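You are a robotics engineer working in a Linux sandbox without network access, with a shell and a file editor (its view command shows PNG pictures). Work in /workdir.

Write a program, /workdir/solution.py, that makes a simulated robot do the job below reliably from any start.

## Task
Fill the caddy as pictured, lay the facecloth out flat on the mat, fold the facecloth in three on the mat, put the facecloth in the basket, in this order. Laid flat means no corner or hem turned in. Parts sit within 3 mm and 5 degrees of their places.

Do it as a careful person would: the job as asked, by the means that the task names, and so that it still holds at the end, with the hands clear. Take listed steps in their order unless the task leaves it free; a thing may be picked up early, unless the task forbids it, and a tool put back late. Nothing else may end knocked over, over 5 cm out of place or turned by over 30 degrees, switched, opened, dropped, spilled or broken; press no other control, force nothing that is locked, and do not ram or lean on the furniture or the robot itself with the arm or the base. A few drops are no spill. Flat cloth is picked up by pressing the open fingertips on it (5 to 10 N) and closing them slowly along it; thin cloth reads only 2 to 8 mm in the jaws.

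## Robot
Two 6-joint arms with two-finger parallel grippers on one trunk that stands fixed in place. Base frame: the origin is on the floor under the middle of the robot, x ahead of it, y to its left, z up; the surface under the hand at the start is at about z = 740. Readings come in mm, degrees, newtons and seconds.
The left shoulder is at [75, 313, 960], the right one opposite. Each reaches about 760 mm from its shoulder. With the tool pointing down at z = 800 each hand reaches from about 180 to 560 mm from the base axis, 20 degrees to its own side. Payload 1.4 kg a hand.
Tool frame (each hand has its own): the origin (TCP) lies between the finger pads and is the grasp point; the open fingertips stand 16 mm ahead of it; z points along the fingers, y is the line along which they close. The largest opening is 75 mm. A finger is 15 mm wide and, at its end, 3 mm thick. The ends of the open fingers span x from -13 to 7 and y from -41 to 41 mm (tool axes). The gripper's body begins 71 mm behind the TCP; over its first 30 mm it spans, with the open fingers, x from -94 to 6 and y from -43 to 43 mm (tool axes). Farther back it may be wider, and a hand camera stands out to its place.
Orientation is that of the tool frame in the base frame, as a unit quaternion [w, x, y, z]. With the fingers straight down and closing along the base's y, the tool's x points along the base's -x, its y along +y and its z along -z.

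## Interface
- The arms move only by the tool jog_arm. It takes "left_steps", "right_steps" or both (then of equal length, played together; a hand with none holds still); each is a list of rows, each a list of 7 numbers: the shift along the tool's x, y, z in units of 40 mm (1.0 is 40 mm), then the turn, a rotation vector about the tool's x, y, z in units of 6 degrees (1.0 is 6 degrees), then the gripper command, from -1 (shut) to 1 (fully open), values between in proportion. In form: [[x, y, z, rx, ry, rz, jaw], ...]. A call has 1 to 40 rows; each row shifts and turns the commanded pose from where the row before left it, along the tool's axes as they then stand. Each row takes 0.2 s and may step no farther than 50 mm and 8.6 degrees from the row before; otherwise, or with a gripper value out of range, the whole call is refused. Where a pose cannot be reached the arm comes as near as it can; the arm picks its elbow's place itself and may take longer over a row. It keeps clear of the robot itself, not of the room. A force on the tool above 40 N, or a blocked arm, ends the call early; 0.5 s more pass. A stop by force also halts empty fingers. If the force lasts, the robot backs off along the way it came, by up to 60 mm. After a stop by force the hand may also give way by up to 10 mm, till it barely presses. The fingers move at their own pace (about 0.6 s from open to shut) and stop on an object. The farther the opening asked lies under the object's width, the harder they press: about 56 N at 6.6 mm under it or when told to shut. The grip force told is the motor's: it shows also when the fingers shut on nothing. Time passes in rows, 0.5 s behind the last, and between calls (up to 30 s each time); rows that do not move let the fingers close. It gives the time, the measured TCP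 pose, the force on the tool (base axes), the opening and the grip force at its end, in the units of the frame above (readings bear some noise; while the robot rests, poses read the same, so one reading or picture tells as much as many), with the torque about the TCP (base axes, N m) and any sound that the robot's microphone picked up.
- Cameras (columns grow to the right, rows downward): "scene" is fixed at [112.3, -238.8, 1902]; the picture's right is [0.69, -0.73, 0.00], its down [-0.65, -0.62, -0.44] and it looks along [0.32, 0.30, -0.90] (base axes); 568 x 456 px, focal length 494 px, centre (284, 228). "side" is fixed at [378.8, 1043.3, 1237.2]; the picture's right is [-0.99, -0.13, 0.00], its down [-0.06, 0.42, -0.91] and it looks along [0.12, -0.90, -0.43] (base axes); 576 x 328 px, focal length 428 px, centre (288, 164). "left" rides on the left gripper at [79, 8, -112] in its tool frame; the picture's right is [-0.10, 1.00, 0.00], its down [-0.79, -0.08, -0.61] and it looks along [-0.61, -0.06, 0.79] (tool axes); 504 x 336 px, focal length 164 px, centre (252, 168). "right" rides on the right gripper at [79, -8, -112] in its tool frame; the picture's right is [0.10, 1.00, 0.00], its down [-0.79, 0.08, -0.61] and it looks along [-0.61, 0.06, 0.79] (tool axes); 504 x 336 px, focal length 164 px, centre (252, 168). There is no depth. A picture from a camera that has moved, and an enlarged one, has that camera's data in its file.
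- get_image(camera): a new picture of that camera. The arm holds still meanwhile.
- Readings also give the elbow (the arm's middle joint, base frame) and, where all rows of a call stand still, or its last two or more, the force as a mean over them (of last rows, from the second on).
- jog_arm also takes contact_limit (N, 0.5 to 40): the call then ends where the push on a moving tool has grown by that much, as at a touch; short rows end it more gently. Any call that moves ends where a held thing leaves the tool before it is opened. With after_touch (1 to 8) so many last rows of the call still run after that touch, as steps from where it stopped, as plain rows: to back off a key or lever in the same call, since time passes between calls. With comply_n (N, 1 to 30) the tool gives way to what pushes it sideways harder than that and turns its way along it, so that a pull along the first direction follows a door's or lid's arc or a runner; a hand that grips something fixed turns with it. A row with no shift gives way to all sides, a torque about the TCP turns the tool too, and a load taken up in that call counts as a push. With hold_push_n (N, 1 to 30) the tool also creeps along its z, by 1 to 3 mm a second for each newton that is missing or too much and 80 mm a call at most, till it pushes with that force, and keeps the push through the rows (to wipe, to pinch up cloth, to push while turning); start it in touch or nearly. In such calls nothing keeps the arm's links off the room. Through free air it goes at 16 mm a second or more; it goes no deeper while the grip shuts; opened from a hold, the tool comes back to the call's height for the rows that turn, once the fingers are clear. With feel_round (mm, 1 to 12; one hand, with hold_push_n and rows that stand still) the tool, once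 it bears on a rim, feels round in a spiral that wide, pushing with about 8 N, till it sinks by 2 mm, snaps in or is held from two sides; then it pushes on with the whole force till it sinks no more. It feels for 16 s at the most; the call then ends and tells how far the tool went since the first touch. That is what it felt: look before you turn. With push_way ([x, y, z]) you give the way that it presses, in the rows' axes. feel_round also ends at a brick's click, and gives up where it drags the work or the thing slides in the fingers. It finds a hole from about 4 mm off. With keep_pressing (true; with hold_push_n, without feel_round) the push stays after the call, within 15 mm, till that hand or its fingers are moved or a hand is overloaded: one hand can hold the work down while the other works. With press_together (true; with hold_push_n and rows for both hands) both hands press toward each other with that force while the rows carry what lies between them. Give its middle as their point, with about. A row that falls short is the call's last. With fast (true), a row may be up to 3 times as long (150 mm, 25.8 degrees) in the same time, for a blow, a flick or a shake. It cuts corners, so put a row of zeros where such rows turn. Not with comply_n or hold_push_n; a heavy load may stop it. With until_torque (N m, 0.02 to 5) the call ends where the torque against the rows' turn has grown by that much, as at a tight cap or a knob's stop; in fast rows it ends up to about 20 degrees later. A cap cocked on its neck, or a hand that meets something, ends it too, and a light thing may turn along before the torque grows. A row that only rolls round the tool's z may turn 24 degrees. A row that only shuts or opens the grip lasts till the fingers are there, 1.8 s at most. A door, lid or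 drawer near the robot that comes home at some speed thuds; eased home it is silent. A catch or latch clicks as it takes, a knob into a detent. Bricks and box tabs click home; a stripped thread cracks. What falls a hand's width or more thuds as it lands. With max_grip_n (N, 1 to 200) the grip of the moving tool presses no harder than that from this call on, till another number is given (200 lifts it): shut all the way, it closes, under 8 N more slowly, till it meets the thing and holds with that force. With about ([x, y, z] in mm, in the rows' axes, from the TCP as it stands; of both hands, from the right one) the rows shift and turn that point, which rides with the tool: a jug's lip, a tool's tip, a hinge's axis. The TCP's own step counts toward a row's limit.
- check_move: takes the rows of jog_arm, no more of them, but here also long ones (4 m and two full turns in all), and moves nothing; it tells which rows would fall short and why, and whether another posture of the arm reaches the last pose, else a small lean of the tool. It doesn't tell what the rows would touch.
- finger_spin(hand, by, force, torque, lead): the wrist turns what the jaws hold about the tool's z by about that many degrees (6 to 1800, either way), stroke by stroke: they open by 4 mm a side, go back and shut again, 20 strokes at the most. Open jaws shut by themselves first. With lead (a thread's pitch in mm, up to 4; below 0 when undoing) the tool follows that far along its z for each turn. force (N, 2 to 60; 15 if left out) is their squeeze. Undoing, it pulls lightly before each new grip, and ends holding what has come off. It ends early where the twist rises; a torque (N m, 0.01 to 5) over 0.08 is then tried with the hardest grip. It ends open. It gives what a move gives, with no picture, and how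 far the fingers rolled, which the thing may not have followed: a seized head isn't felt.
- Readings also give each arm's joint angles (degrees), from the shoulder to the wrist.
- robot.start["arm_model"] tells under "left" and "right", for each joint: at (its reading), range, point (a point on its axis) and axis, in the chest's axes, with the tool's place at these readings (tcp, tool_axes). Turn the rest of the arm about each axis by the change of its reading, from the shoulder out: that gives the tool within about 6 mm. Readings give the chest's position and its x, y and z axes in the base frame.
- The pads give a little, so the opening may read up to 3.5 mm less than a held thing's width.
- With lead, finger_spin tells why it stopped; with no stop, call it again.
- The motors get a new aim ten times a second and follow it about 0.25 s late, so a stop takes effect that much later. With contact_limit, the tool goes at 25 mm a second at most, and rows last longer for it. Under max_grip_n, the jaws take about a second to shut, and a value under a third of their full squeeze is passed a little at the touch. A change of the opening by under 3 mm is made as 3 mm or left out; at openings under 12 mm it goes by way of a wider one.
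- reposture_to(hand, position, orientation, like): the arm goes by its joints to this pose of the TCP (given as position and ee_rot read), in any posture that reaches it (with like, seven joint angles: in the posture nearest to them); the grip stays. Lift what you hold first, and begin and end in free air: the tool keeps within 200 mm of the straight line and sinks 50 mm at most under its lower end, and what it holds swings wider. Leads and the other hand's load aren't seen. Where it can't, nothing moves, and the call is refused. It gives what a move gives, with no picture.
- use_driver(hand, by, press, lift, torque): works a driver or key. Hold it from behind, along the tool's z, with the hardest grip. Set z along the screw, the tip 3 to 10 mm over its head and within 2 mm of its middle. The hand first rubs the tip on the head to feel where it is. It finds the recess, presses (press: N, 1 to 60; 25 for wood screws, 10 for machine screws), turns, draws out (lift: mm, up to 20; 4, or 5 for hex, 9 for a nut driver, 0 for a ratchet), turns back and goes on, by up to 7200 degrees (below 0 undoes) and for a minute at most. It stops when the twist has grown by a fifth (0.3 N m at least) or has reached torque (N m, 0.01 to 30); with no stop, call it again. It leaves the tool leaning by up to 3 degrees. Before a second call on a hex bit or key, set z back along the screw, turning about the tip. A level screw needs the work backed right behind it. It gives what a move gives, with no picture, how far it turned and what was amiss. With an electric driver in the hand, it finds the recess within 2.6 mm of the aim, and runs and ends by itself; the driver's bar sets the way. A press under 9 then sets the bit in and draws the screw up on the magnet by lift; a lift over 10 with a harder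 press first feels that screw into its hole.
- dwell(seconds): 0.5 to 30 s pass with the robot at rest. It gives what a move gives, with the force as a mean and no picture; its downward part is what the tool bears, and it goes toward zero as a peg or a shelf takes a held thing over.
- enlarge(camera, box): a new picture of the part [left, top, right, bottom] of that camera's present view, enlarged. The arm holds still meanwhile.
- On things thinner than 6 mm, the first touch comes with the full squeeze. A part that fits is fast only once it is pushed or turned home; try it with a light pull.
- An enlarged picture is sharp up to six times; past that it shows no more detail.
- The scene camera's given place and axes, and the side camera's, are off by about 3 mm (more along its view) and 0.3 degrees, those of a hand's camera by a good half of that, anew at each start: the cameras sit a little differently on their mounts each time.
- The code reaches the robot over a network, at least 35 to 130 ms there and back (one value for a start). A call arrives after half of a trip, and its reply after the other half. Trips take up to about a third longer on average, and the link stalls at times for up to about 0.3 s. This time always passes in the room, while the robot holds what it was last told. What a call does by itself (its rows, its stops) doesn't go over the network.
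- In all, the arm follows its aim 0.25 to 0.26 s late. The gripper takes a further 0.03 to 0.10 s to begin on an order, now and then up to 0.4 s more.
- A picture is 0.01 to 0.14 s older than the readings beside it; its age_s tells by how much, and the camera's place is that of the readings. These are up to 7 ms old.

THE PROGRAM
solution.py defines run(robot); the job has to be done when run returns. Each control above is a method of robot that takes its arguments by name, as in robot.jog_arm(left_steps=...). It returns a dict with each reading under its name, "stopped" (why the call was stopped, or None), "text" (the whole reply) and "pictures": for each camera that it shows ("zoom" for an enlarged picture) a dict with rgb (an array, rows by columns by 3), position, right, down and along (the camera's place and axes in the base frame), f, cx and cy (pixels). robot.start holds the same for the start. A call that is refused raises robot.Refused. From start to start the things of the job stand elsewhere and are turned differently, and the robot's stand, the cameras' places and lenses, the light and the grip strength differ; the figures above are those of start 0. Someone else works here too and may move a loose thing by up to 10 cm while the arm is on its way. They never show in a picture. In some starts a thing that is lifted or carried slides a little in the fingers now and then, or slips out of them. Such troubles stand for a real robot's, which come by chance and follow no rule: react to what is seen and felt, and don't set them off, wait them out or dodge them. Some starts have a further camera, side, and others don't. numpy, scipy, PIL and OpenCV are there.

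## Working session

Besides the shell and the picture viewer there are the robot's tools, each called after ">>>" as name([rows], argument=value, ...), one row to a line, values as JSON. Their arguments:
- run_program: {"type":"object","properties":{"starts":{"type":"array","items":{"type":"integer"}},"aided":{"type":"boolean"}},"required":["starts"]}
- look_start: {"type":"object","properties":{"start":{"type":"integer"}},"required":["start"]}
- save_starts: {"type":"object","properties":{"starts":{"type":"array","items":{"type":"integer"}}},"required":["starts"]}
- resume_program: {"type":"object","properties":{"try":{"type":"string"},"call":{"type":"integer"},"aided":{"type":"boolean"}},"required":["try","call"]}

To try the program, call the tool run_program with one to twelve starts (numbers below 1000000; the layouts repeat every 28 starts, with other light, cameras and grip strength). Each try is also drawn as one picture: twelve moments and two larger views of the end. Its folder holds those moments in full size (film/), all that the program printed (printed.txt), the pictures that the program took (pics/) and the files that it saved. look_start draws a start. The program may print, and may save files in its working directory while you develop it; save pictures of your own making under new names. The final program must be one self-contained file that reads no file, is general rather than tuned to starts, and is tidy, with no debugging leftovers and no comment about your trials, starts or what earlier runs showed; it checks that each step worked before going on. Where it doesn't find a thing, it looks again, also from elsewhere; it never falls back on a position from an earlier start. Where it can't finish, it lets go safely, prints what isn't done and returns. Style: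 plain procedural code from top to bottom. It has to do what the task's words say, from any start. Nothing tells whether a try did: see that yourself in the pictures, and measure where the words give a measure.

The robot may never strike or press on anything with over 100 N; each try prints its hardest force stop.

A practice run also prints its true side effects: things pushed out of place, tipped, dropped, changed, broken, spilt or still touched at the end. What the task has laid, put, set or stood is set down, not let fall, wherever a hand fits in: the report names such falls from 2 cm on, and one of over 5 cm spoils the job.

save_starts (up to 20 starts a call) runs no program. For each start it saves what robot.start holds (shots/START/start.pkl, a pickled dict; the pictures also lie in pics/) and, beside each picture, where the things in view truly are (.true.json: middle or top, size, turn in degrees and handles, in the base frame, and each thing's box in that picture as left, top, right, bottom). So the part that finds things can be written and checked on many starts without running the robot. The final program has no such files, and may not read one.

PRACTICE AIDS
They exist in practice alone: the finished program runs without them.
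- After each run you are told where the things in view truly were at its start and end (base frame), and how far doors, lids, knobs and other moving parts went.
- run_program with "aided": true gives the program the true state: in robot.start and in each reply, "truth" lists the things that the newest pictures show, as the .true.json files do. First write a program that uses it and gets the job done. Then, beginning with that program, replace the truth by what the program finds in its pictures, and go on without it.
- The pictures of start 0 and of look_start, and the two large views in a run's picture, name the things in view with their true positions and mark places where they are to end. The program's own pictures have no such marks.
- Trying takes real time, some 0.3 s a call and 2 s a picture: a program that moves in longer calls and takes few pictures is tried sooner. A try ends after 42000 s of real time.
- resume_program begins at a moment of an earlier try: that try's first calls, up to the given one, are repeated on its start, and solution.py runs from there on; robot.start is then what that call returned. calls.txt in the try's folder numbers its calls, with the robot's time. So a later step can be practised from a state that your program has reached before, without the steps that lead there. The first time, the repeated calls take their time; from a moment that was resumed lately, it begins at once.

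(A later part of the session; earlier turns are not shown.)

>>> run_program(starts=[1024,1025,1026,1027,1028,1029,1030,1031,1032,1033,1034,1035])

```text
start 1024: the program ran to its end; ended at 411 s after 283 calls; force stops 0; side effects: none; picture: runs/038_start1024/film.png
truly, at the start (base frame, mm): orange shampoo bottle middle [428.0, 269.0, 778.0], turned 77.0 degrees; white lotion bottle middle [479.0, 369.0, 778.0], turned 1.0 degrees; pink soap pack middle [384.0, 329.0, 764.0], turned -69.0 degrees; blue dental kit middle [359.0, 264.0, 782.0], turned -78.0 degrees; facecloth middle [435.0, -358.0, 761.0], its own corners [[450.0, -361.0, 742.0], [417.0, -453.0, 743.0], [375.0, -480.0, 747.0], [418.0, -224.0, 743.0]], 30% lying open; mat top [470.0, 10.0, 744.0], turned -90.0 degrees; basket top [588.0, -360.0, 744.0], turned -92.0 degrees; onyx caddy middle [550.0, 310.0, 754.0], turned -90.0 degrees; basket middle [588.0, -360.0, 756.0], turned -92.0 degrees
truly, at the end (base frame, mm): orange shampoo bottle middle [549.0, 372.0, 784.0], turned 91.0 degrees; white lotion bottle middle [549.0, 331.0, 784.0], turned -13.0 degrees; pink soap pack middle [550.0, 291.0, 770.0], turned -90.0 degrees; blue dental kit middle [550.0, 250.0, 788.0], turned -91.0 degrees; facecloth middle [590.0, -353.0, 753.0], its own corners [[536.0, -485.0, 768.0], [566.0, -208.0, 766.0], [662.0, -225.0, 755.0], [624.0, -500.0, 747.0]], 36% lying open; mat top [470.0, 10.0, 744.0], turned -90.0 degrees; basket top [588.0, -360.0, 744.0], turned -92.0 degrees; spectacle case middle [395.0, -735.0, 753.0], turned -4.0 degrees; perfume middle [475.0, -650.0, 753.0], turned 2.0 degrees
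truly, parts that move: mailer left inner wall turns from 90 (shut) to 0 (open) degrees: 0 at the start, 0 to 0 on the way, 0 at the end
Done.

start 1025: the program ran to its end; ended at 370 s after 259 calls; force stops 0; side effects: none; picture: runs/038_start1025/film.png
truly, at the start (base frame, mm): orange shampoo bottle middle [442.0, 368.0, 778.0], turned 79.0 degrees; white lotion bottle middle [305.0, 490.0, 778.0], turned 147.0 degrees; pink soap pack middle [413.0, 493.0, 764.0], turned 115.0 degrees; blue dental kit middle [314.0, 357.0, 782.0], turned -61.0 degrees; facecloth middle [400.0, -274.0, 760.0], its own corners [[423.0, -266.0, 743.0], [426.0, -367.0, 752.0], [297.0, -378.0, 745.0], [397.0, -143.0, 743.0]], 35% lying open; mat top [470.0, 110.0, 744.0], turned -90.0 degrees; basket top [600.0, -316.0, 744.0], turned -91.0 degrees; onyx caddy middle [550.0, 410.0, 754.0], turned -90.0 degrees
truly, at the end (base frame, mm): orange shampoo bottle middle [549.0, 472.0, 784.0], turned 73.0 degrees; white lotion bottle middle [550.0, 431.0, 784.0], turned 102.0 degrees; pink soap pack middle [549.0, 390.0, 770.0], turned 90.0 degrees; blue dental kit middle [549.0, 349.0, 788.0], turned -90.0 degrees; facecloth middle [588.0, -321.0, 753.0], its own corners [[640.0, -458.0, 752.0], [532.0, -460.0, 763.0], [538.0, -185.0, 759.0], [639.0, -176.0, 750.0]], 38% lying open; mat top [470.0, 110.0, 744.0], turned -90.0 degrees; basket top [600.0, -316.0, 744.0], turned -91.0 degrees; spectacle case middle [395.0, -635.0, 753.0], turned -4.0 degrees; mailer left front ear middle [333.0, -829.0, 741.0], turned to -0.0 degrees (shut 90.0, open 0.0); mailer left inner wall middle [422.0, -751.0, 741.0], turned to 0.0 degrees (shut 90.0, open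 0.0); perfume middle [475.0, -550.0, 753.0], turned 2.0 degrees; mailer left wall top middle [422.0, -785.0, 741.0], turned to 0.0 degrees (shut 90.0, open 0.0); mailer left outer wall middle [422.0, -820.0, 741.0], turned to -0.0 degrees (shut 90.0, open 0.0)
truly, parts that move: mailer left inner wall turns from 90 (shut) to 0 (open) degrees: 0 at the start, 0 to 0 on the way, 0 at the end; mailer left wall top turns from 90 (shut) to 0 (open) degrees: 0 at the start, 0 to 0 on the way, 0 at the end; mailer left outer wall turns from 90 (shut) to 0 (open) degrees: -0 at the start, -0 to -0 on the way, -0 at the end; mailer left front ear turns from 90 (shut) to 0 (open) degrees: -0 at the start, -0 to -0 on the way, -0 at the end; mailer left back ear turns from 90 (shut) to 0 (open) degrees: 0 at the start, 0 to 0 on the way, 0 at the end; mailer left lid wing turns from 90 (shut) to 0 (open) degrees: 0 at the start, 0 to 0 on the way, 0 at the end
Done.

start 1026: the program ran to its end; ended at 407 s after 272 calls; force stops 0; side effects: none; picture: runs/038_start1026/film.png
truly, at the start (base frame, mm): orange shampoo bottle middle [308.0, 255.0, 778.0], turned -132.0 degrees; white lotion bottle middle [425.0, 339.0, 778.0], turned -28.0 degrees; pink soap pack middle [398.0, 425.0, 764.0], turned 134.0 degrees; blue dental kit middle [451.0, 244.0, 782.0], turned -117.0 degrees; facecloth middle [365.0, -348.0, 761.0], its own corners [[379.0, -351.0, 743.0], [343.0, -440.0, 743.0], [285.0, -459.0, 746.0], [352.0, -220.0, 743.0]], 29% lying open; mat top [470.0, 10.0, 744.0], turned -90.0 degrees; basket top [584.0, -416.0, 744.0], turned -79.0 degrees; onyx caddy middle [550.0, 310.0, 754.0], turned -90.0 degrees; basket middle [584.0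, -416.0, 756.0], turned -79.0 degrees
truly, at the end (base frame, mm): orange shampoo bottle middle [550.0, 372.0, 784.0], turned -107.0 degrees; white lotion bottle middle [549.0, 330.0, 784.0], turned -27.0 degrees; pink soap pack middle [550.0, 291.0, 770.0], turned 90.0 degrees; blue dental kit middle [549.0, 251.0, 788.0], turned -90.0 degrees; facecloth middle [578.0, -419.0, 753.0], its own corners [[503.0, -322.0, 780.0], [598.0, -268.0, 752.0], [663.0, -544.0, 747.0], [570.0, -564.0, 763.0]], 37% lying open; mat top [470.0, 10.0, 744.0], turned -90.0 degrees; basket top [584.0, -416.0, 744.0], turned -79.0 degrees; spectacle case middle [395.0, -735.0, 753.0], turned -4.0 degrees; perfume middle [475.0, -650.0, 753.0], turned 2.0 degrees; mailer left front ear middle [333.0, -929.0, 741.0], turned to -0.0 degrees (shut 90.0, open 0.0)
truly, parts that move: mailer left lid wing turns from 90 (shut) to 0 (open) degrees: 0 at the start, 0 to 0 on the way, 0 at the end; mailer left back ear turns from 90 (shut) to 0 (open) degrees: 0 at the start, 0 to 0 on the way, 0 at the end; mailer left front ear turns from 90 (shut) to 0 (open) degrees: -0 at the start, -0 to -0 on the way, -0 at the end
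Done.

start 1027: the program ran to its end; ended at 403 s after 281 calls; force stops 0; side effects: none; picture: runs/038_start1027/film.png
truly, at the start (base frame, mm): orange shampoo bottle middle [460.0, 343.0, 778.0], turned 116.0 degrees; white lotion bottle middle [578.0, 354.0, 778.0], turned 91.0 degrees; pink soap pack middle [518.0, 272.0, 764.0], turned 29.0 degrees; blue dental kit middle [533.0, 331.0, 782.0], turned -113.0 degrees; facecloth middle [485.0, -378.0, 760.0], its own corners [[511.0, -372.0, 743.0], [512.0, -472.0, 753.0], [380.0, -478.0, 744.0], [485.0, -248.0, 743.0]], 34% lying open; mat top [570.0, 10.0, 744.0], turned -90.0 degrees; basket top [691.0, -415.0, 744.0], turned -85.0 degrees
truly, at the end (base frame, mm): orange shampoo bottle middle [648.0, 371.0, 784.0], turned 127.0 degrees; white lotion bottle middle [649.0, 330.0, 784.0], turned 63.0 degrees; pink soap pack middle [649.0, 290.0, 770.0], turned 90.0 degrees; blue dental kit middle [650.0, 249.0, 788.0], turned -89.0 degrees; facecloth middle [690.0, -421.0, 753.0], its own corners [[748.0, -558.0, 751.0], [645.0, -560.0, 761.0], [638.0, -282.0, 765.0], [734.0, -274.0, 747.0]], 37% lying open; mat top [570.0, 10.0, 744.0], turned -90.0 degrees; basket top [691.0, -415.0, 744.0], turned -85.0 degrees; spectacle case middle [495.0, -735.0, 753.0], turned -4.0 degrees
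truly, parts that move: mailer left inner wall turns from 90 (shut) to 0 (open) degrees: 0 at the start, 0 to 0 on the way, 0 at the end
Done.

start 1028: the program ran to its end; ended at 362 s after 265 calls; force stops 0; side effects: none; picture: runs/038_start1028/film.png
truly, at the start (base frame, mm): orange shampoo bottle middle [498.0, 285.0, 778.0], turned 176.0 degrees; white lotion bottle middle [428.0, 457.0, 778.0], turned 136.0 degrees; pink soap pack middle [397.0, 391.0, 764.0], turned -133.0 degrees; blue dental kit middle [370.0, 329.0, 782.0], turned -60.0 degrees; facecloth middle [454.0, -289.0, 761.0], its own corners [[468.0, -289.0, 743.0], [445.0, -382.0, 743.0], [375.0, -403.0, 746.0], [438.0, -155.0, 744.0]], 31% lying open; mat top [520.0, 60.0, 744.0], turned -90.0 degrees; basket top [639.0, -369.0, 744.0], turned -81.0 degrees; onyx caddy middle [600.0, 360.0, 754.0], turned -90.0 degrees
truly, at the end (base frame, mm): orange shampoo bottle middle [598.0, 422.0, 784.0], turned -177.0 degrees; white lotion bottle middle [598.0, 382.0, 784.0], turned 120.0 degrees; pink soap pack middle [599.0, 340.0, 770.0], turned -90.0 degrees; blue dental kit middle [599.0, 300.0, 788.0], turned -89.0 degrees; facecloth middle [646.0, -374.0, 753.0], its own corners [[708.0, -502.0, 749.0], [621.0, -518.0, 763.0], [587.0, -242.0, 762.0], [673.0, -226.0, 749.0]], 36% lying open; mat top [520.0, 60.0, 744.0], turned -90.0 degrees; basket top [639.0, -369.0, 744.0], turned -81.0 degrees; spectacle case middle [445.0, -685.0, 753.0], turned -4.0 degrees; perfume middle [525.0, -600.0, 753.0], turned 2.0 degrees; mailer left front ear middle [383.0, -879.0, 741.0], turned to -0.0 degrees (shut 90.0, open 0.0)
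truly, parts that move: mailer left front ear turns from 90 (shut) to 0 (open) degrees: -0 at the start, -0 to -0 on the way, -0 at the end; mailer left lid wing turns from 90 (shut) to 0 (open) degrees: 0 at the start, 0 to 0 on the way, 0 at the end; mailer left back ear turns from 90 (shut) to 0 (open) degrees: 0 at the start, 0 to 0 on the way, 0 at the end; mailer left outer wall turns from 90 (shut) to 0 (open) degrees: -0 at the start, -0 to -0 on the way, -0 at the end
Done.

start 1029: the program ran to its end; ended at 389 s after 281 calls; force stops 0; side effects: none; picture: runs/038_start1029/film.png
truly, at the start (base frame, mm): orange shampoo bottle middle [563.0, 303.0, 778.0], turned -69.0 degrees; white lotion bottle middle [472.0, 338.0, 778.0], turned 28.0 degrees; pink soap pack middle [559.0, 196.0, 764.0], turned 88.0 degrees; blue dental kit middle [506.0, 265.0, 782.0], turned -107.0 degrees; facecloth middle [484.0, -419.0, 762.0], its own corners [[494.0, -416.0, 742.0], [512.0, -515.0, 743.0], [514.0, -548.0, 743.0], [403.0, -308.0, 743.0]], 30% lying open; mat top [570.0, -40.0, 744.0], turned -90.0 degrees; basket top [703.0, -433.0, 744.0], turned -94.0 degrees
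truly, at the end (base frame, mm): orange shampoo bottle middle [650.0, 323.0, 784.0], turned -99.0 degrees; white lotion bottle middle [650.0, 280.0, 784.0], turned 28.0 degrees; pink soap pack middle [649.0, 240.0, 770.0], turned 90.0 degrees; blue dental kit middle [649.0, 199.0, 788.0], turned -90.0 degrees; facecloth middle [704.0, -431.0, 753.0], its own corners [[746.0, -574.0, 750.0], [654.0, -565.0, 758.0], [673.0, -286.0, 763.0], [760.0, -294.0, 750.0]], 36% lying open; mat top [570.0, -40.0, 744.0], turned -90.0 degrees; basket top [703.0, -433.0, 744.0], turned -94.0 degrees
truly, parts that move: mailer left inner wall turns from 90 (shut) to 0 (open) degrees: 0 at the start, 0 to 0 on the way, 0 at the end; mailer left back ear turns from 90 (shut) to 0 (open) degrees: 0 at the start, 0 to 0 on the way, 0 at the end
Done.

start 1030: the program ran to its end; ended at 357 s after 255 calls; force stops 0; side effects: none; picture: runs/038_start1030/film.png
truly, at the start (base frame, mm): orange shampoo bottle middle [527.0, 317.0, 778.0], turned -42.0 degrees; white lotion bottle middle [470.0, 245.0, 778.0], turned -121.0 degrees; pink soap pack middle [355.0, 201.0, 764.0], turned 111.0 degrees; blue dental kit middle [533.0, 244.0, 782.0], turned -84.0 degrees; facecloth middle [465.0, -409.0, 763.0], its own corners [[474.0, -402.0, 742.0], [483.0, -506.0, 743.0], [480.0, -540.0, 743.0], [405.0, -287.0, 743.0]], 28% lying open; mat top [520.0, -40.0, 744.0], turned -90.0 degrees; basket top [650.0, -407.0, 744.0], turned -90.0 degrees; onyx caddy middle [600.0, 260.0, 754.0], turned -90.0 degrees
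truly, at the end (base frame, mm): orange shampoo bottle middle [599.0, 322.0, 784.0], turned -42.0 degrees; white lotion bottle middle [599.0, 281.0, 784.0], turned -121.0 degrees; pink soap pack middle [599.0, 241.0, 770.0], turned 90.0 degrees; blue dental kit middle [600.0, 199.0, 788.0], turned -90.0 degrees; facecloth middle [654.0, -409.0, 753.0], its own corners [[700.0, -552.0, 751.0], [603.0, -545.0, 762.0], [618.0, -264.0, 762.0], [705.0, -269.0, 747.0]], 37% lying open; mat top [520.0, -40.0, 744.0], turned -90.0 degrees; basket top [650.0, -407.0, 744.0], turned -90.0 degrees; spectacle case middle [445.0, -785.0, 753.0], turned -4.0 degrees
Done.

start 1031: the program ran to its end; ended at 352 s after 252 calls; force stops 0; side effects: none; picture: runs/038_start1031/film.png
truly, at the start (base frame, mm): orange shampoo bottle middle [423.0, 446.0, 778.0], turned 28.0 degrees; white lotion bottle middle [445.0, 308.0, 778.0], turned 102.0 degrees; pink soap pack middle [321.0, 281.0, 764.0], turned -153.0 degrees; blue dental kit middle [428.0, 231.0, 782.0], turned -108.0 degrees; facecloth middle [395.0, -353.0, 762.0], its own corners [[408.0, -351.0, 742.0], [410.0, -449.0, 743.0], [400.0, -485.0, 744.0], [338.0, -232.0, 743.0]], 29% lying open; mat top [470.0, 10.0, 744.0], turned -90.0 degrees; basket top [558.0, -368.0, 744.0], turned -89.0 degrees; onyx caddy middle [550.0, 310.0, 754.0], turned -90.0 degrees; basket middle [558.0, -368.0, 756.0], turned -89.0 degrees
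truly, at the end (base frame, mm): orange shampoo bottle middle [549.0, 371.0, 784.0], turned 5.0 degrees; white lotion bottle middle [549.0, 332.0, 784.0], turned 102.0 degrees; pink soap pack middle [550.0, 291.0, 770.0], turned -90.0 degrees; blue dental kit middle [550.0, 249.0, 788.0], turned -90.0 degrees; facecloth middle [552.0, -371.0, 753.0], its own corners [[606.0, -510.0, 750.0], [509.0, -511.0, 760.0], [500.0, -234.0, 759.0], [602.0, -230.0, 748.0]], 36% lying open; mat top [470.0, 10.0, 744.0], turned -90.0 degrees; basket top [558.0, -368.0, 744.0], turned -89.0 degrees; spectacle case middle [395.0, -735.0, 753.0], turned -4.0 degrees; perfume middle [475.0, -650.0, 753.0], turned 2.0 degrees; mailer left inner wall middle [423.0, -851.0, 741.0], turned to 0.0 degrees (shut 90.0, open 0.0)
truly, parts that move: mailer left inner wall turns from 90 (shut) to 0 (open) degrees: 0 at the start, 0 to 0 on the way, 0 at the end; mailer left wall top turns from 90 (shut) to 0 (open) degrees: 0 at the start, 0 to 0 on the way, 0 at the end
Done.

start 1032: the program ran to its end; ended at 793 s after 480 calls; force stops 0; side effects: none; picture: runs/038_start1032/film.png
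truly, at the start (base frame, mm): orange shampoo bottle middle [568.0, 233.0, 778.0], turned -1.0 degrees; white lotion bottle middle [410.0, 386.0, 778.0], turned -72.0 degrees; pink soap pack middle [510.0, 328.0, 764.0], turned -164.0 degrees; blue dental kit middle [512.0, 253.0, 782.0], turned -71.0 degrees; facecloth middle [461.0, -319.0, 762.0], its own corners [[481.0, -305.0, 743.0], [480.0, -411.0, 751.0], [392.0, -446.0, 760.0], [456.0, -186.0, 743.0]], 28% lying open; mat top [570.0, 10.0, 744.0], turned -90.0 degrees; basket top [667.0, -391.0, 744.0], turned -87.0 degrees
truly, at the end (base frame, mm): orange shampoo bottle middle [649.0, 371.0, 784.0], turned 26.0 degrees; white lotion bottle middle [649.0, 331.0, 784.0], turned -88.0 degrees; pink soap pack middle [649.0, 290.0, 770.0], turned -90.0 degrees; blue dental kit middle [649.0, 249.0, 788.0], turned -90.0 degrees; facecloth middle [668.0, -388.0, 753.0], its own corners [[636.0, -527.0, 763.0], [723.0, -527.0, 750.0], [712.0, -246.0, 747.0], [614.0, -252.0, 761.0]], 36% lying open; mat top [570.0, 10.0, 744.0], turned -90.0 degrees; basket top [667.0, -391.0, 744.0], turned -87.0 degrees; spectacle case middle [495.0, -735.0, 753.0], turned -4.0 degrees
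truly, parts that move: mailer left back ear turns from 90 (shut) to 0 (open) degrees: 0 at the start, 0 to 0 on the way, 0 at the end; mailer left lid wing turns from 90 (shut) to 0 (open) degrees: 0 at the start, 0 to 0 on the way, 0 at the end; mailer left outer wall turns from 90 (shut) to 0 (open) degrees: -0 at the start, -0 to -0 on the way, -0 at the end
Done.

start 1033: the program ran to its end; ended at 431 s after 285 calls; force stops 0; side effects: none; picture: runs/038_start1033/film.png
truly, at the start (base frame, mm): orange shampoo bottle middle [532.0, 327.0, 778.0], turned 169.0 degrees; white lotion bottle middle [407.0, 439.0, 778.0], turned -57.0 degrees; pink soap pack middle [505.0, 394.0, 764.0], turned 154.0 degrees; blue dental kit middle [384.0, 365.0, 782.0], turned -71.0 degrees; facecloth middle [441.0, -267.0, 760.0], its own corners [[457.0, -267.0, 743.0], [428.0, -359.0, 744.0], [353.0, -374.0, 754.0], [429.0, -131.0, 743.0]], 32% lying open; mat top [520.0, 110.0, 744.0], turned -90.0 degrees; basket top [618.0, -308.0, 744.0], turned -98.0 degrees; onyx caddy middle [600.0, 410.0, 754.0], turned -90.0 degrees
truly, at the end (base frame, mm): orange shampoo bottle middle [600.0, 473.0, 784.0], turned 179.0 degrees; white lotion bottle middle [599.0, 431.0, 784.0], turned -62.0 degrees; pink soap pack middle [599.0, 390.0, 770.0], turned 90.0 degrees; blue dental kit middle [600.0, 349.0, 788.0], turned -90.0 degrees; facecloth middle [626.0, -318.0, 753.0], its own corners [[569.0, -452.0, 768.0], [610.0, -171.0, 766.0], [693.0, -181.0, 749.0], [650.0, -465.0, 747.0]], 37% lying open; mat top [520.0, 110.0, 744.0], turned -90.0 degrees; basket top [618.0, -308.0, 744.0], turned -98.0 degrees; spectacle case middle [445.0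, -635.0, 753.0], turned -4.0 degrees; mailer left inner wall middle [472.0, -751.0, 741.0], turned to 0.0 degrees (shut 90.0, open 0.0); perfume middle [525.0, -550.0, 753.0], turned 2.0 degrees; mailer left wall top middle [472.0, -785.0, 741.0], turned to 0.0 degrees (shut 90.0, open 0.0)
truly, parts that move: mailer left front ear turns from 90 (shut) to 0 (open) degrees: -0 at the start, -0 to -0 on the way, -0 at the end; mailer left inner wall turns from 90 (shut) to 0 (open) degrees: 0 at the start, 0 to 0 on the way, 0 at the end; mailer left wall top turns from 90 (shut) to 0 (open) degrees: 0 at the start, 0 to 0 on the way, 0 at the end
Done.

start 1034: the program ran to its end; ended at 381 s after 271 calls; force stops 0; side effects: none; picture: runs/038_start1034/film.png
truly, at the start (base frame, mm): orange shampoo bottle middle [350.0, 329.0, 778.0], turned -52.0 degrees; white lotion bottle middle [471.0, 194.0, 778.0], turned -82.0 degrees; pink soap pack middle [305.0, 186.0, 764.0], turned 89.0 degrees; blue dental kit middle [469.0, 278.0, 782.0], turned -55.0 degrees; facecloth middle [344.0, -380.0, 760.0], its own corners [[372.0, -369.0, 743.0], [356.0, -463.0, 744.0], [295.0, -514.0, 773.0], [317.0, -248.0, 743.0]], 32% lying open; mat top [470.0, -40.0, 744.0], turned -90.0 degrees; basket top [566.0, -470.0, 744.0], turned -85.0 degrees; basket middle [566.0, -470.0, 756.0], turned -85.0 degrees; onyx caddy middle [550.0, 260.0, 754.0], turned -90.0 degrees
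truly, at the end (base frame, mm): orange shampoo bottle middle [550.0, 322.0, 784.0], turned -53.0 degrees; white lotion bottle middle [550.0, 281.0, 784.0], turned -67.0 degrees; pink soap pack middle [550.0, 240.0, 770.0], turned 90.0 degrees; blue dental kit middle [550.0, 199.0, 788.0], turned -90.0 degrees; facecloth middle [572.0, -468.0, 754.0], its own corners [[623.0, -327.0, 749.0], [629.0, -609.0, 747.0], [531.0, -607.0, 768.0], [521.0, -328.0, 760.0]], 36% lying open; mat top [470.0, -40.0, 744.0], turned -90.0 degrees; basket top [566.0, -470.0, 744.0], turned -85.0 degrees; spectacle case middle [395.0, -785.0, 753.0], turned -4.0 degrees; perfume middle [475.0, -700.0, 753.0], turned 2.0 degrees
truly, parts that move: mailer left lid wing turns from 90 (shut) to 0 (open) degrees: 0 at the start, 0 to 0 on the way, 0 at the end; mailer left outer wall turns from 90 (shut) to 0 (open) degrees: -0 at the start, -0 to -0 on the way, -0 at the end
Done.

start 1035: the program ran to its end; ended at 369 s after 262 calls; force stops 0; side effects: none; picture: runs/038_start1035/film.png
truly, at the start (base frame, mm): orange shampoo bottle middle [306.0, 400.0, 778.0], turned 133.0 degrees; white lotion bottle middle [425.0, 325.0, 778.0], turned -3.0 degrees; pink soap pack middle [434.0, 478.0, 764.0], turned -88.0 degrees; blue dental kit middle [359.0, 386.0, 782.0], turned -112.0 degrees; facecloth middle [426.0, -285.0, 761.0], its own corners [[441.0, -289.0, 742.0], [403.0, -379.0, 746.0], [358.0, -404.0, 744.0], [416.0, -147.0, 743.0]], 30% lying open; mat top [470.0, 110.0, 744.0], turned -90.0 degrees; basket top [603.0, -309.0, 744.0], turned -84.0 degrees
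truly, at the end (base frame, mm): orange shampoo bottle middle [550.0, 472.0, 784.0], turned 144.0 degrees; white lotion bottle middle [550.0, 432.0, 784.0], turned -3.0 degrees; pink soap pack middle [550.0, 390.0, 770.0], turned -90.0 degrees; blue dental kit middle [549.0, 349.0, 788.0], turned -90.0 degrees; facecloth middle [605.0, -312.0, 753.0], its own corners [[670.0, -441.0, 749.0], [576.0, -455.0, 762.0], [533.0, -183.0, 759.0], [641.0, -166.0, 747.0]], 36% lying open; mat top [470.0, 110.0, 744.0], turned -90.0 degrees; basket top [603.0, -309.0, 744.0], turned -84.0 degrees; spectacle case middle [395.0, -635.0, 753.0], turned -4.0 degrees; mailer left front ear middle [333.0, -829.0, 741.0], turned to -0.0 degrees (shut 90.0, open 0.0); perfume middle [475.0, -550.0, 753.0], turned 2.0 degrees; mailer left inner wall middle [422.0, -751.0, 741.0], turned to 0.0 degrees (shut 90.0, open 0.0); mailer left outer wall middle [422.0, -820.0, 741.0], turned to -0.0 degrees (shut 90.0, open 0.0)
truly, parts that move: mailer left front ear turns from 90 (shut) to 0 (open) degrees: -0 at the start, -0 to -0 on the way, -0 at the end; mailer left outer wall turns from 90 (shut) to 0 (open) degrees: -0 at the start, -0 to -0 on the way, -0 at the end; mailer left inner wall turns from 90 (shut) to 0 (open) degrees: 0 at the start, 0 to 0 on the way, 0 at the end; mailer left lid wing turns from 90 (shut) to 0 (open) degrees: 0 at the start, 0 to 0 on the way, 0 at the end; mailer left back ear turns from 90 (shut) to 0 (open) degrees: 0 at the start, 0 to 0 on the way, 0 at the end
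Done.
```

```bash
cd /workdir && cat dev/pics.py | head -40; cat dev/seq.py | head -40; ls runs/038_start1026 runs/038_start1026/film; ls runs/038_start1026/pics | tail -30; cat runs/038_start1026/printed.txt
```

```text
# sheet of a run's own pictures: pics.py RUNDIR cols width n1 n2 ... (or a-b)
import sys,os; sys.path.insert(0,'/workdir/dev')
from lib import *
d=glob.glob(f'/workdir/runs/{sys.argv[1]}*')[0]; cols,w=int(sys.argv[2]),int(sys.argv[3]); want=set()
for a in sys.argv[4:]:
    r=list(map(int,a.split('-'))); want|=set(range(r[0],r[-1]+1))
ims=[];lab=[]
for f in sorted(glob.glob(d+'/pics/*.png')):
    b=os.path.basename(f)
    if int(b.split('_')[0]) in want:
        im=Image.open(f).convert('RGB'); im.thumbnail((w,int(w*0.8))); ims.append(np.array(im)); lab.append(b[:-4])
sheet(ims,cols,'/workdir/v/'+os.environ.get('OUT','a')+'.png',lab)
# compact sequence of cloth actions per run: seq.py RUN
import sys,glob,re
for d in sorted(glob.glob(f'/workdir/runs/{sys.argv[1]}_*')):
    out=[]
    for l in open(d+'/log.txt'):
        w=l.split()
        if not w: continue
        if w[0]=='LOOK': out.append(f"<{w[1]}:{float(w[3]):.2f}>" if w[3]!='None' else '<none>')
        elif w[0]=='ACTION':
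            fl=re.search(r'\[([\d.]+), ([\d.]+)\]',l)
            if w[1]=='spread': out.append(f"S{float(w[3]):+.0f}"+(f"({float(fl[1]):.1f},{float(fl[2]):.1f})" if fl else ''))
            elif w[1]=='turn': out.append(f"T({float(fl[1]):.1f},{float(fl[2]):.1f})")
            elif w[1]=='drag': out.append('D'+w[2][0]+w[-3])
            else: out.append(w[1])
        elif w[0]=='pinched': out.append('w'+'/'.join(f"{float(x):.0f}" for x in re.findall(r'[\d.]+',l)))
        elif w[0] in('TANGLE','RESULT'): out.append('\n    '+' '.join(w[:4]) if w[0]=='TANGLE' else ' '.join(w[2:]))
        elif w[0] in('LOST','STOPPED','UNREACHABLE','BLOCKED'): out.append(w[0])
    print(d.split('_')[-1],' '.join(out))
runs/038_start1026:
calls.txt
film
film.png
pics
printed.txt
solution.py

runs/038_start1026/film:
00_0s.png
01_17s.png
02_43s.png
03_76s.png
04_100s.png
05_125s.png
06_156s.png
07_191s.png
08_236s.png
09_298s.png
10_360s.png
11_407s.png
174_zoom.json
174_zoom.png
190_scene.json
190_scene.png
191_zoom.json
191_zoom.png
216_scene.json
216_scene.png
217_zoom.json
217_zoom.png
242_scene.json
242_scene.png
243_zoom.json
243_zoom.png
267_scene.json
267_scene.png
268_zoom.json
268_zoom.png
291_scene.json
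291_scene.png
292_zoom.json
292_zoom.png
293_zoom.json
293_zoom.png
308_zoom.json
308_zoom.png
309_scene.json
309_scene.png
310_zoom.json
310_zoom.png
Done.
```

View /workdir/runs/038_start1026/film.png

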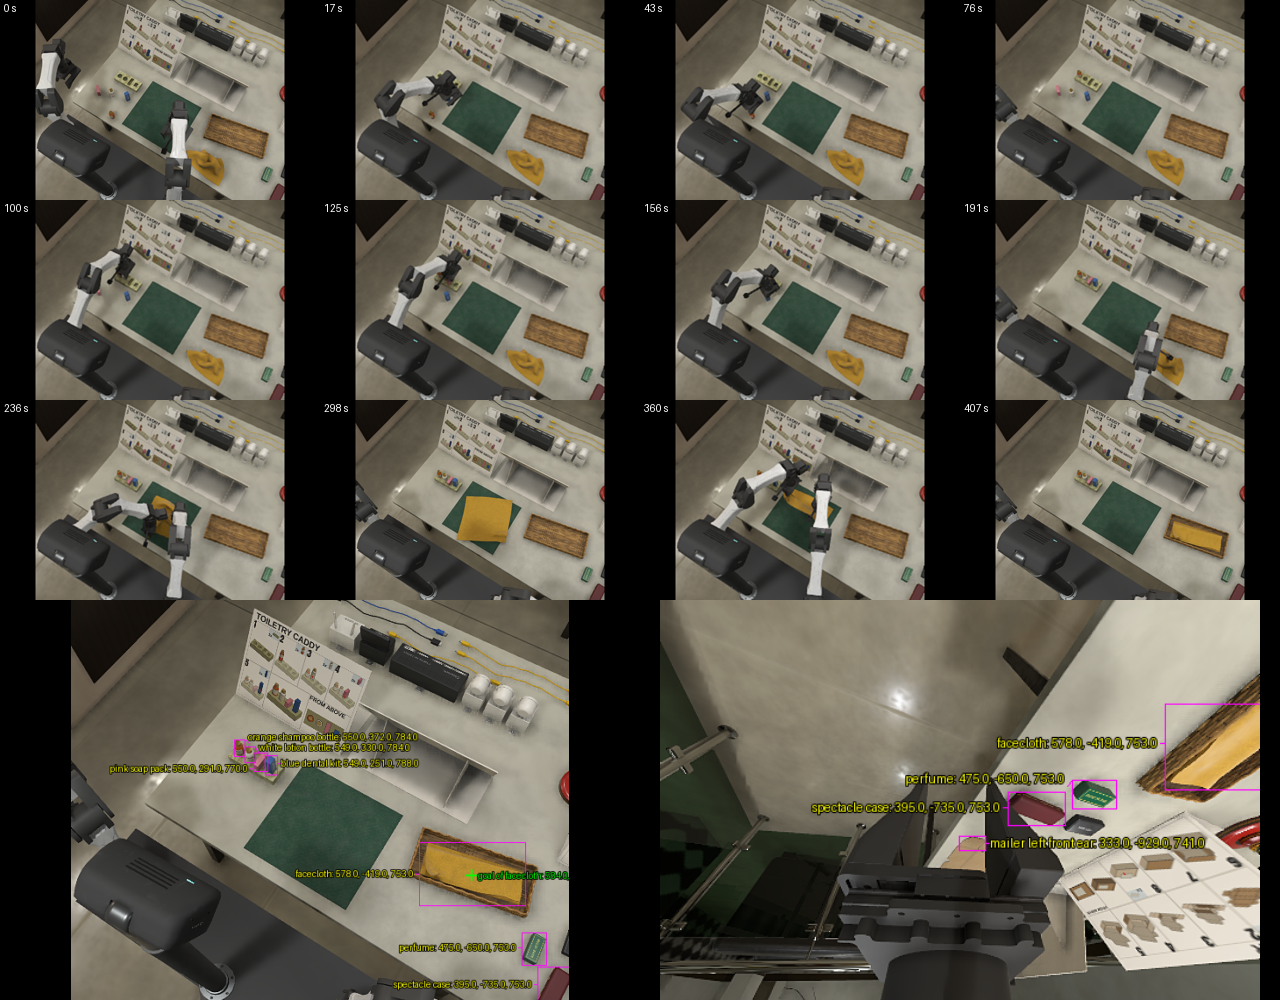

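```bash
cd /workdir && for s in 1024 1025 1026 1027 1028 1029 1030 1031 1032 1033 1034 1035; do echo $s $(ls runs/038_start$s/pics/*zoom.png | xargs -n1 basename | sed 's/_zoom.png//' | tail -9 | tr '\n' ' '); done; sed -n 1,200p src/pz*.py
```

```text
1024 185 202 228 253 278 302 303 318 320
1025 179 184 201 227 252 277 278 293 295
1026 174 191 217 243 268 292 293 308 310
1027 204 208 225 251 276 301 302 317 319
1028 185 190 207 233 258 283 284 299 301
1029 203 208 225 251 276 301 302 317 319
1030 175 179 196 222 247 272 273 288 290
1031 171 176 193 219 244 269 270 285 287
1032 387 411 435 459 483 507 508 522 524
1033 188 205 231 257 282 307 308 323 325
1034 182 197 214 240 265 290 291 306 308
1035 182 186 203 229 254 279 280 296 298


# ---------------------------------------------------------------- the job

ROUNDS = 4                  # how often the cloth may be laid out afresh


def do_job():
    """Returns what is not done, or None."""
    if not (find_mat() and find_caddy() and find_basket()):
        return "the whole job: the mat, the caddy or the basket was not found"
    for hand in HANDS:
        if not calibrate(hand):
            return f"the whole job: the {hand} hand's camera could not make out the mat"
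        park([hand])
    for name in ITEMS:
        if not fill(name):
            print("RESULT", name, "FAILED"); continue  # dbg
            return f"filling the caddy, from the {name} on, and all steps with the facecloth"
    checkpoint("caddy")  # dbg
    for _ in range(ROUNDS):
        undone = "laying the facecloth flat, folding it and putting it in the basket"
        cloth = lay_flat()
        if cloth is None:
            break
        checkpoint("flat")  # dbg
        undone = "folding the facecloth and putting it in the basket"
        cloth = fold_in_three(cloth)
        if cloth is not None:
            checkpoint("folded")  # dbg
            undone = "putting the folded facecloth in the basket"
            if put_in_basket(cloth):
                return None
    return undone


def run(robot):
    begin(robot)
    try:
        undone = do_job()
    except robot.Refused as refusal:
        undone = f"the rest of the job, since a move was refused ({refusal})"
        lower_and_release(HANDS)
    park()
    print("Done." if undone is None else f"Not done: {undone}.")
```

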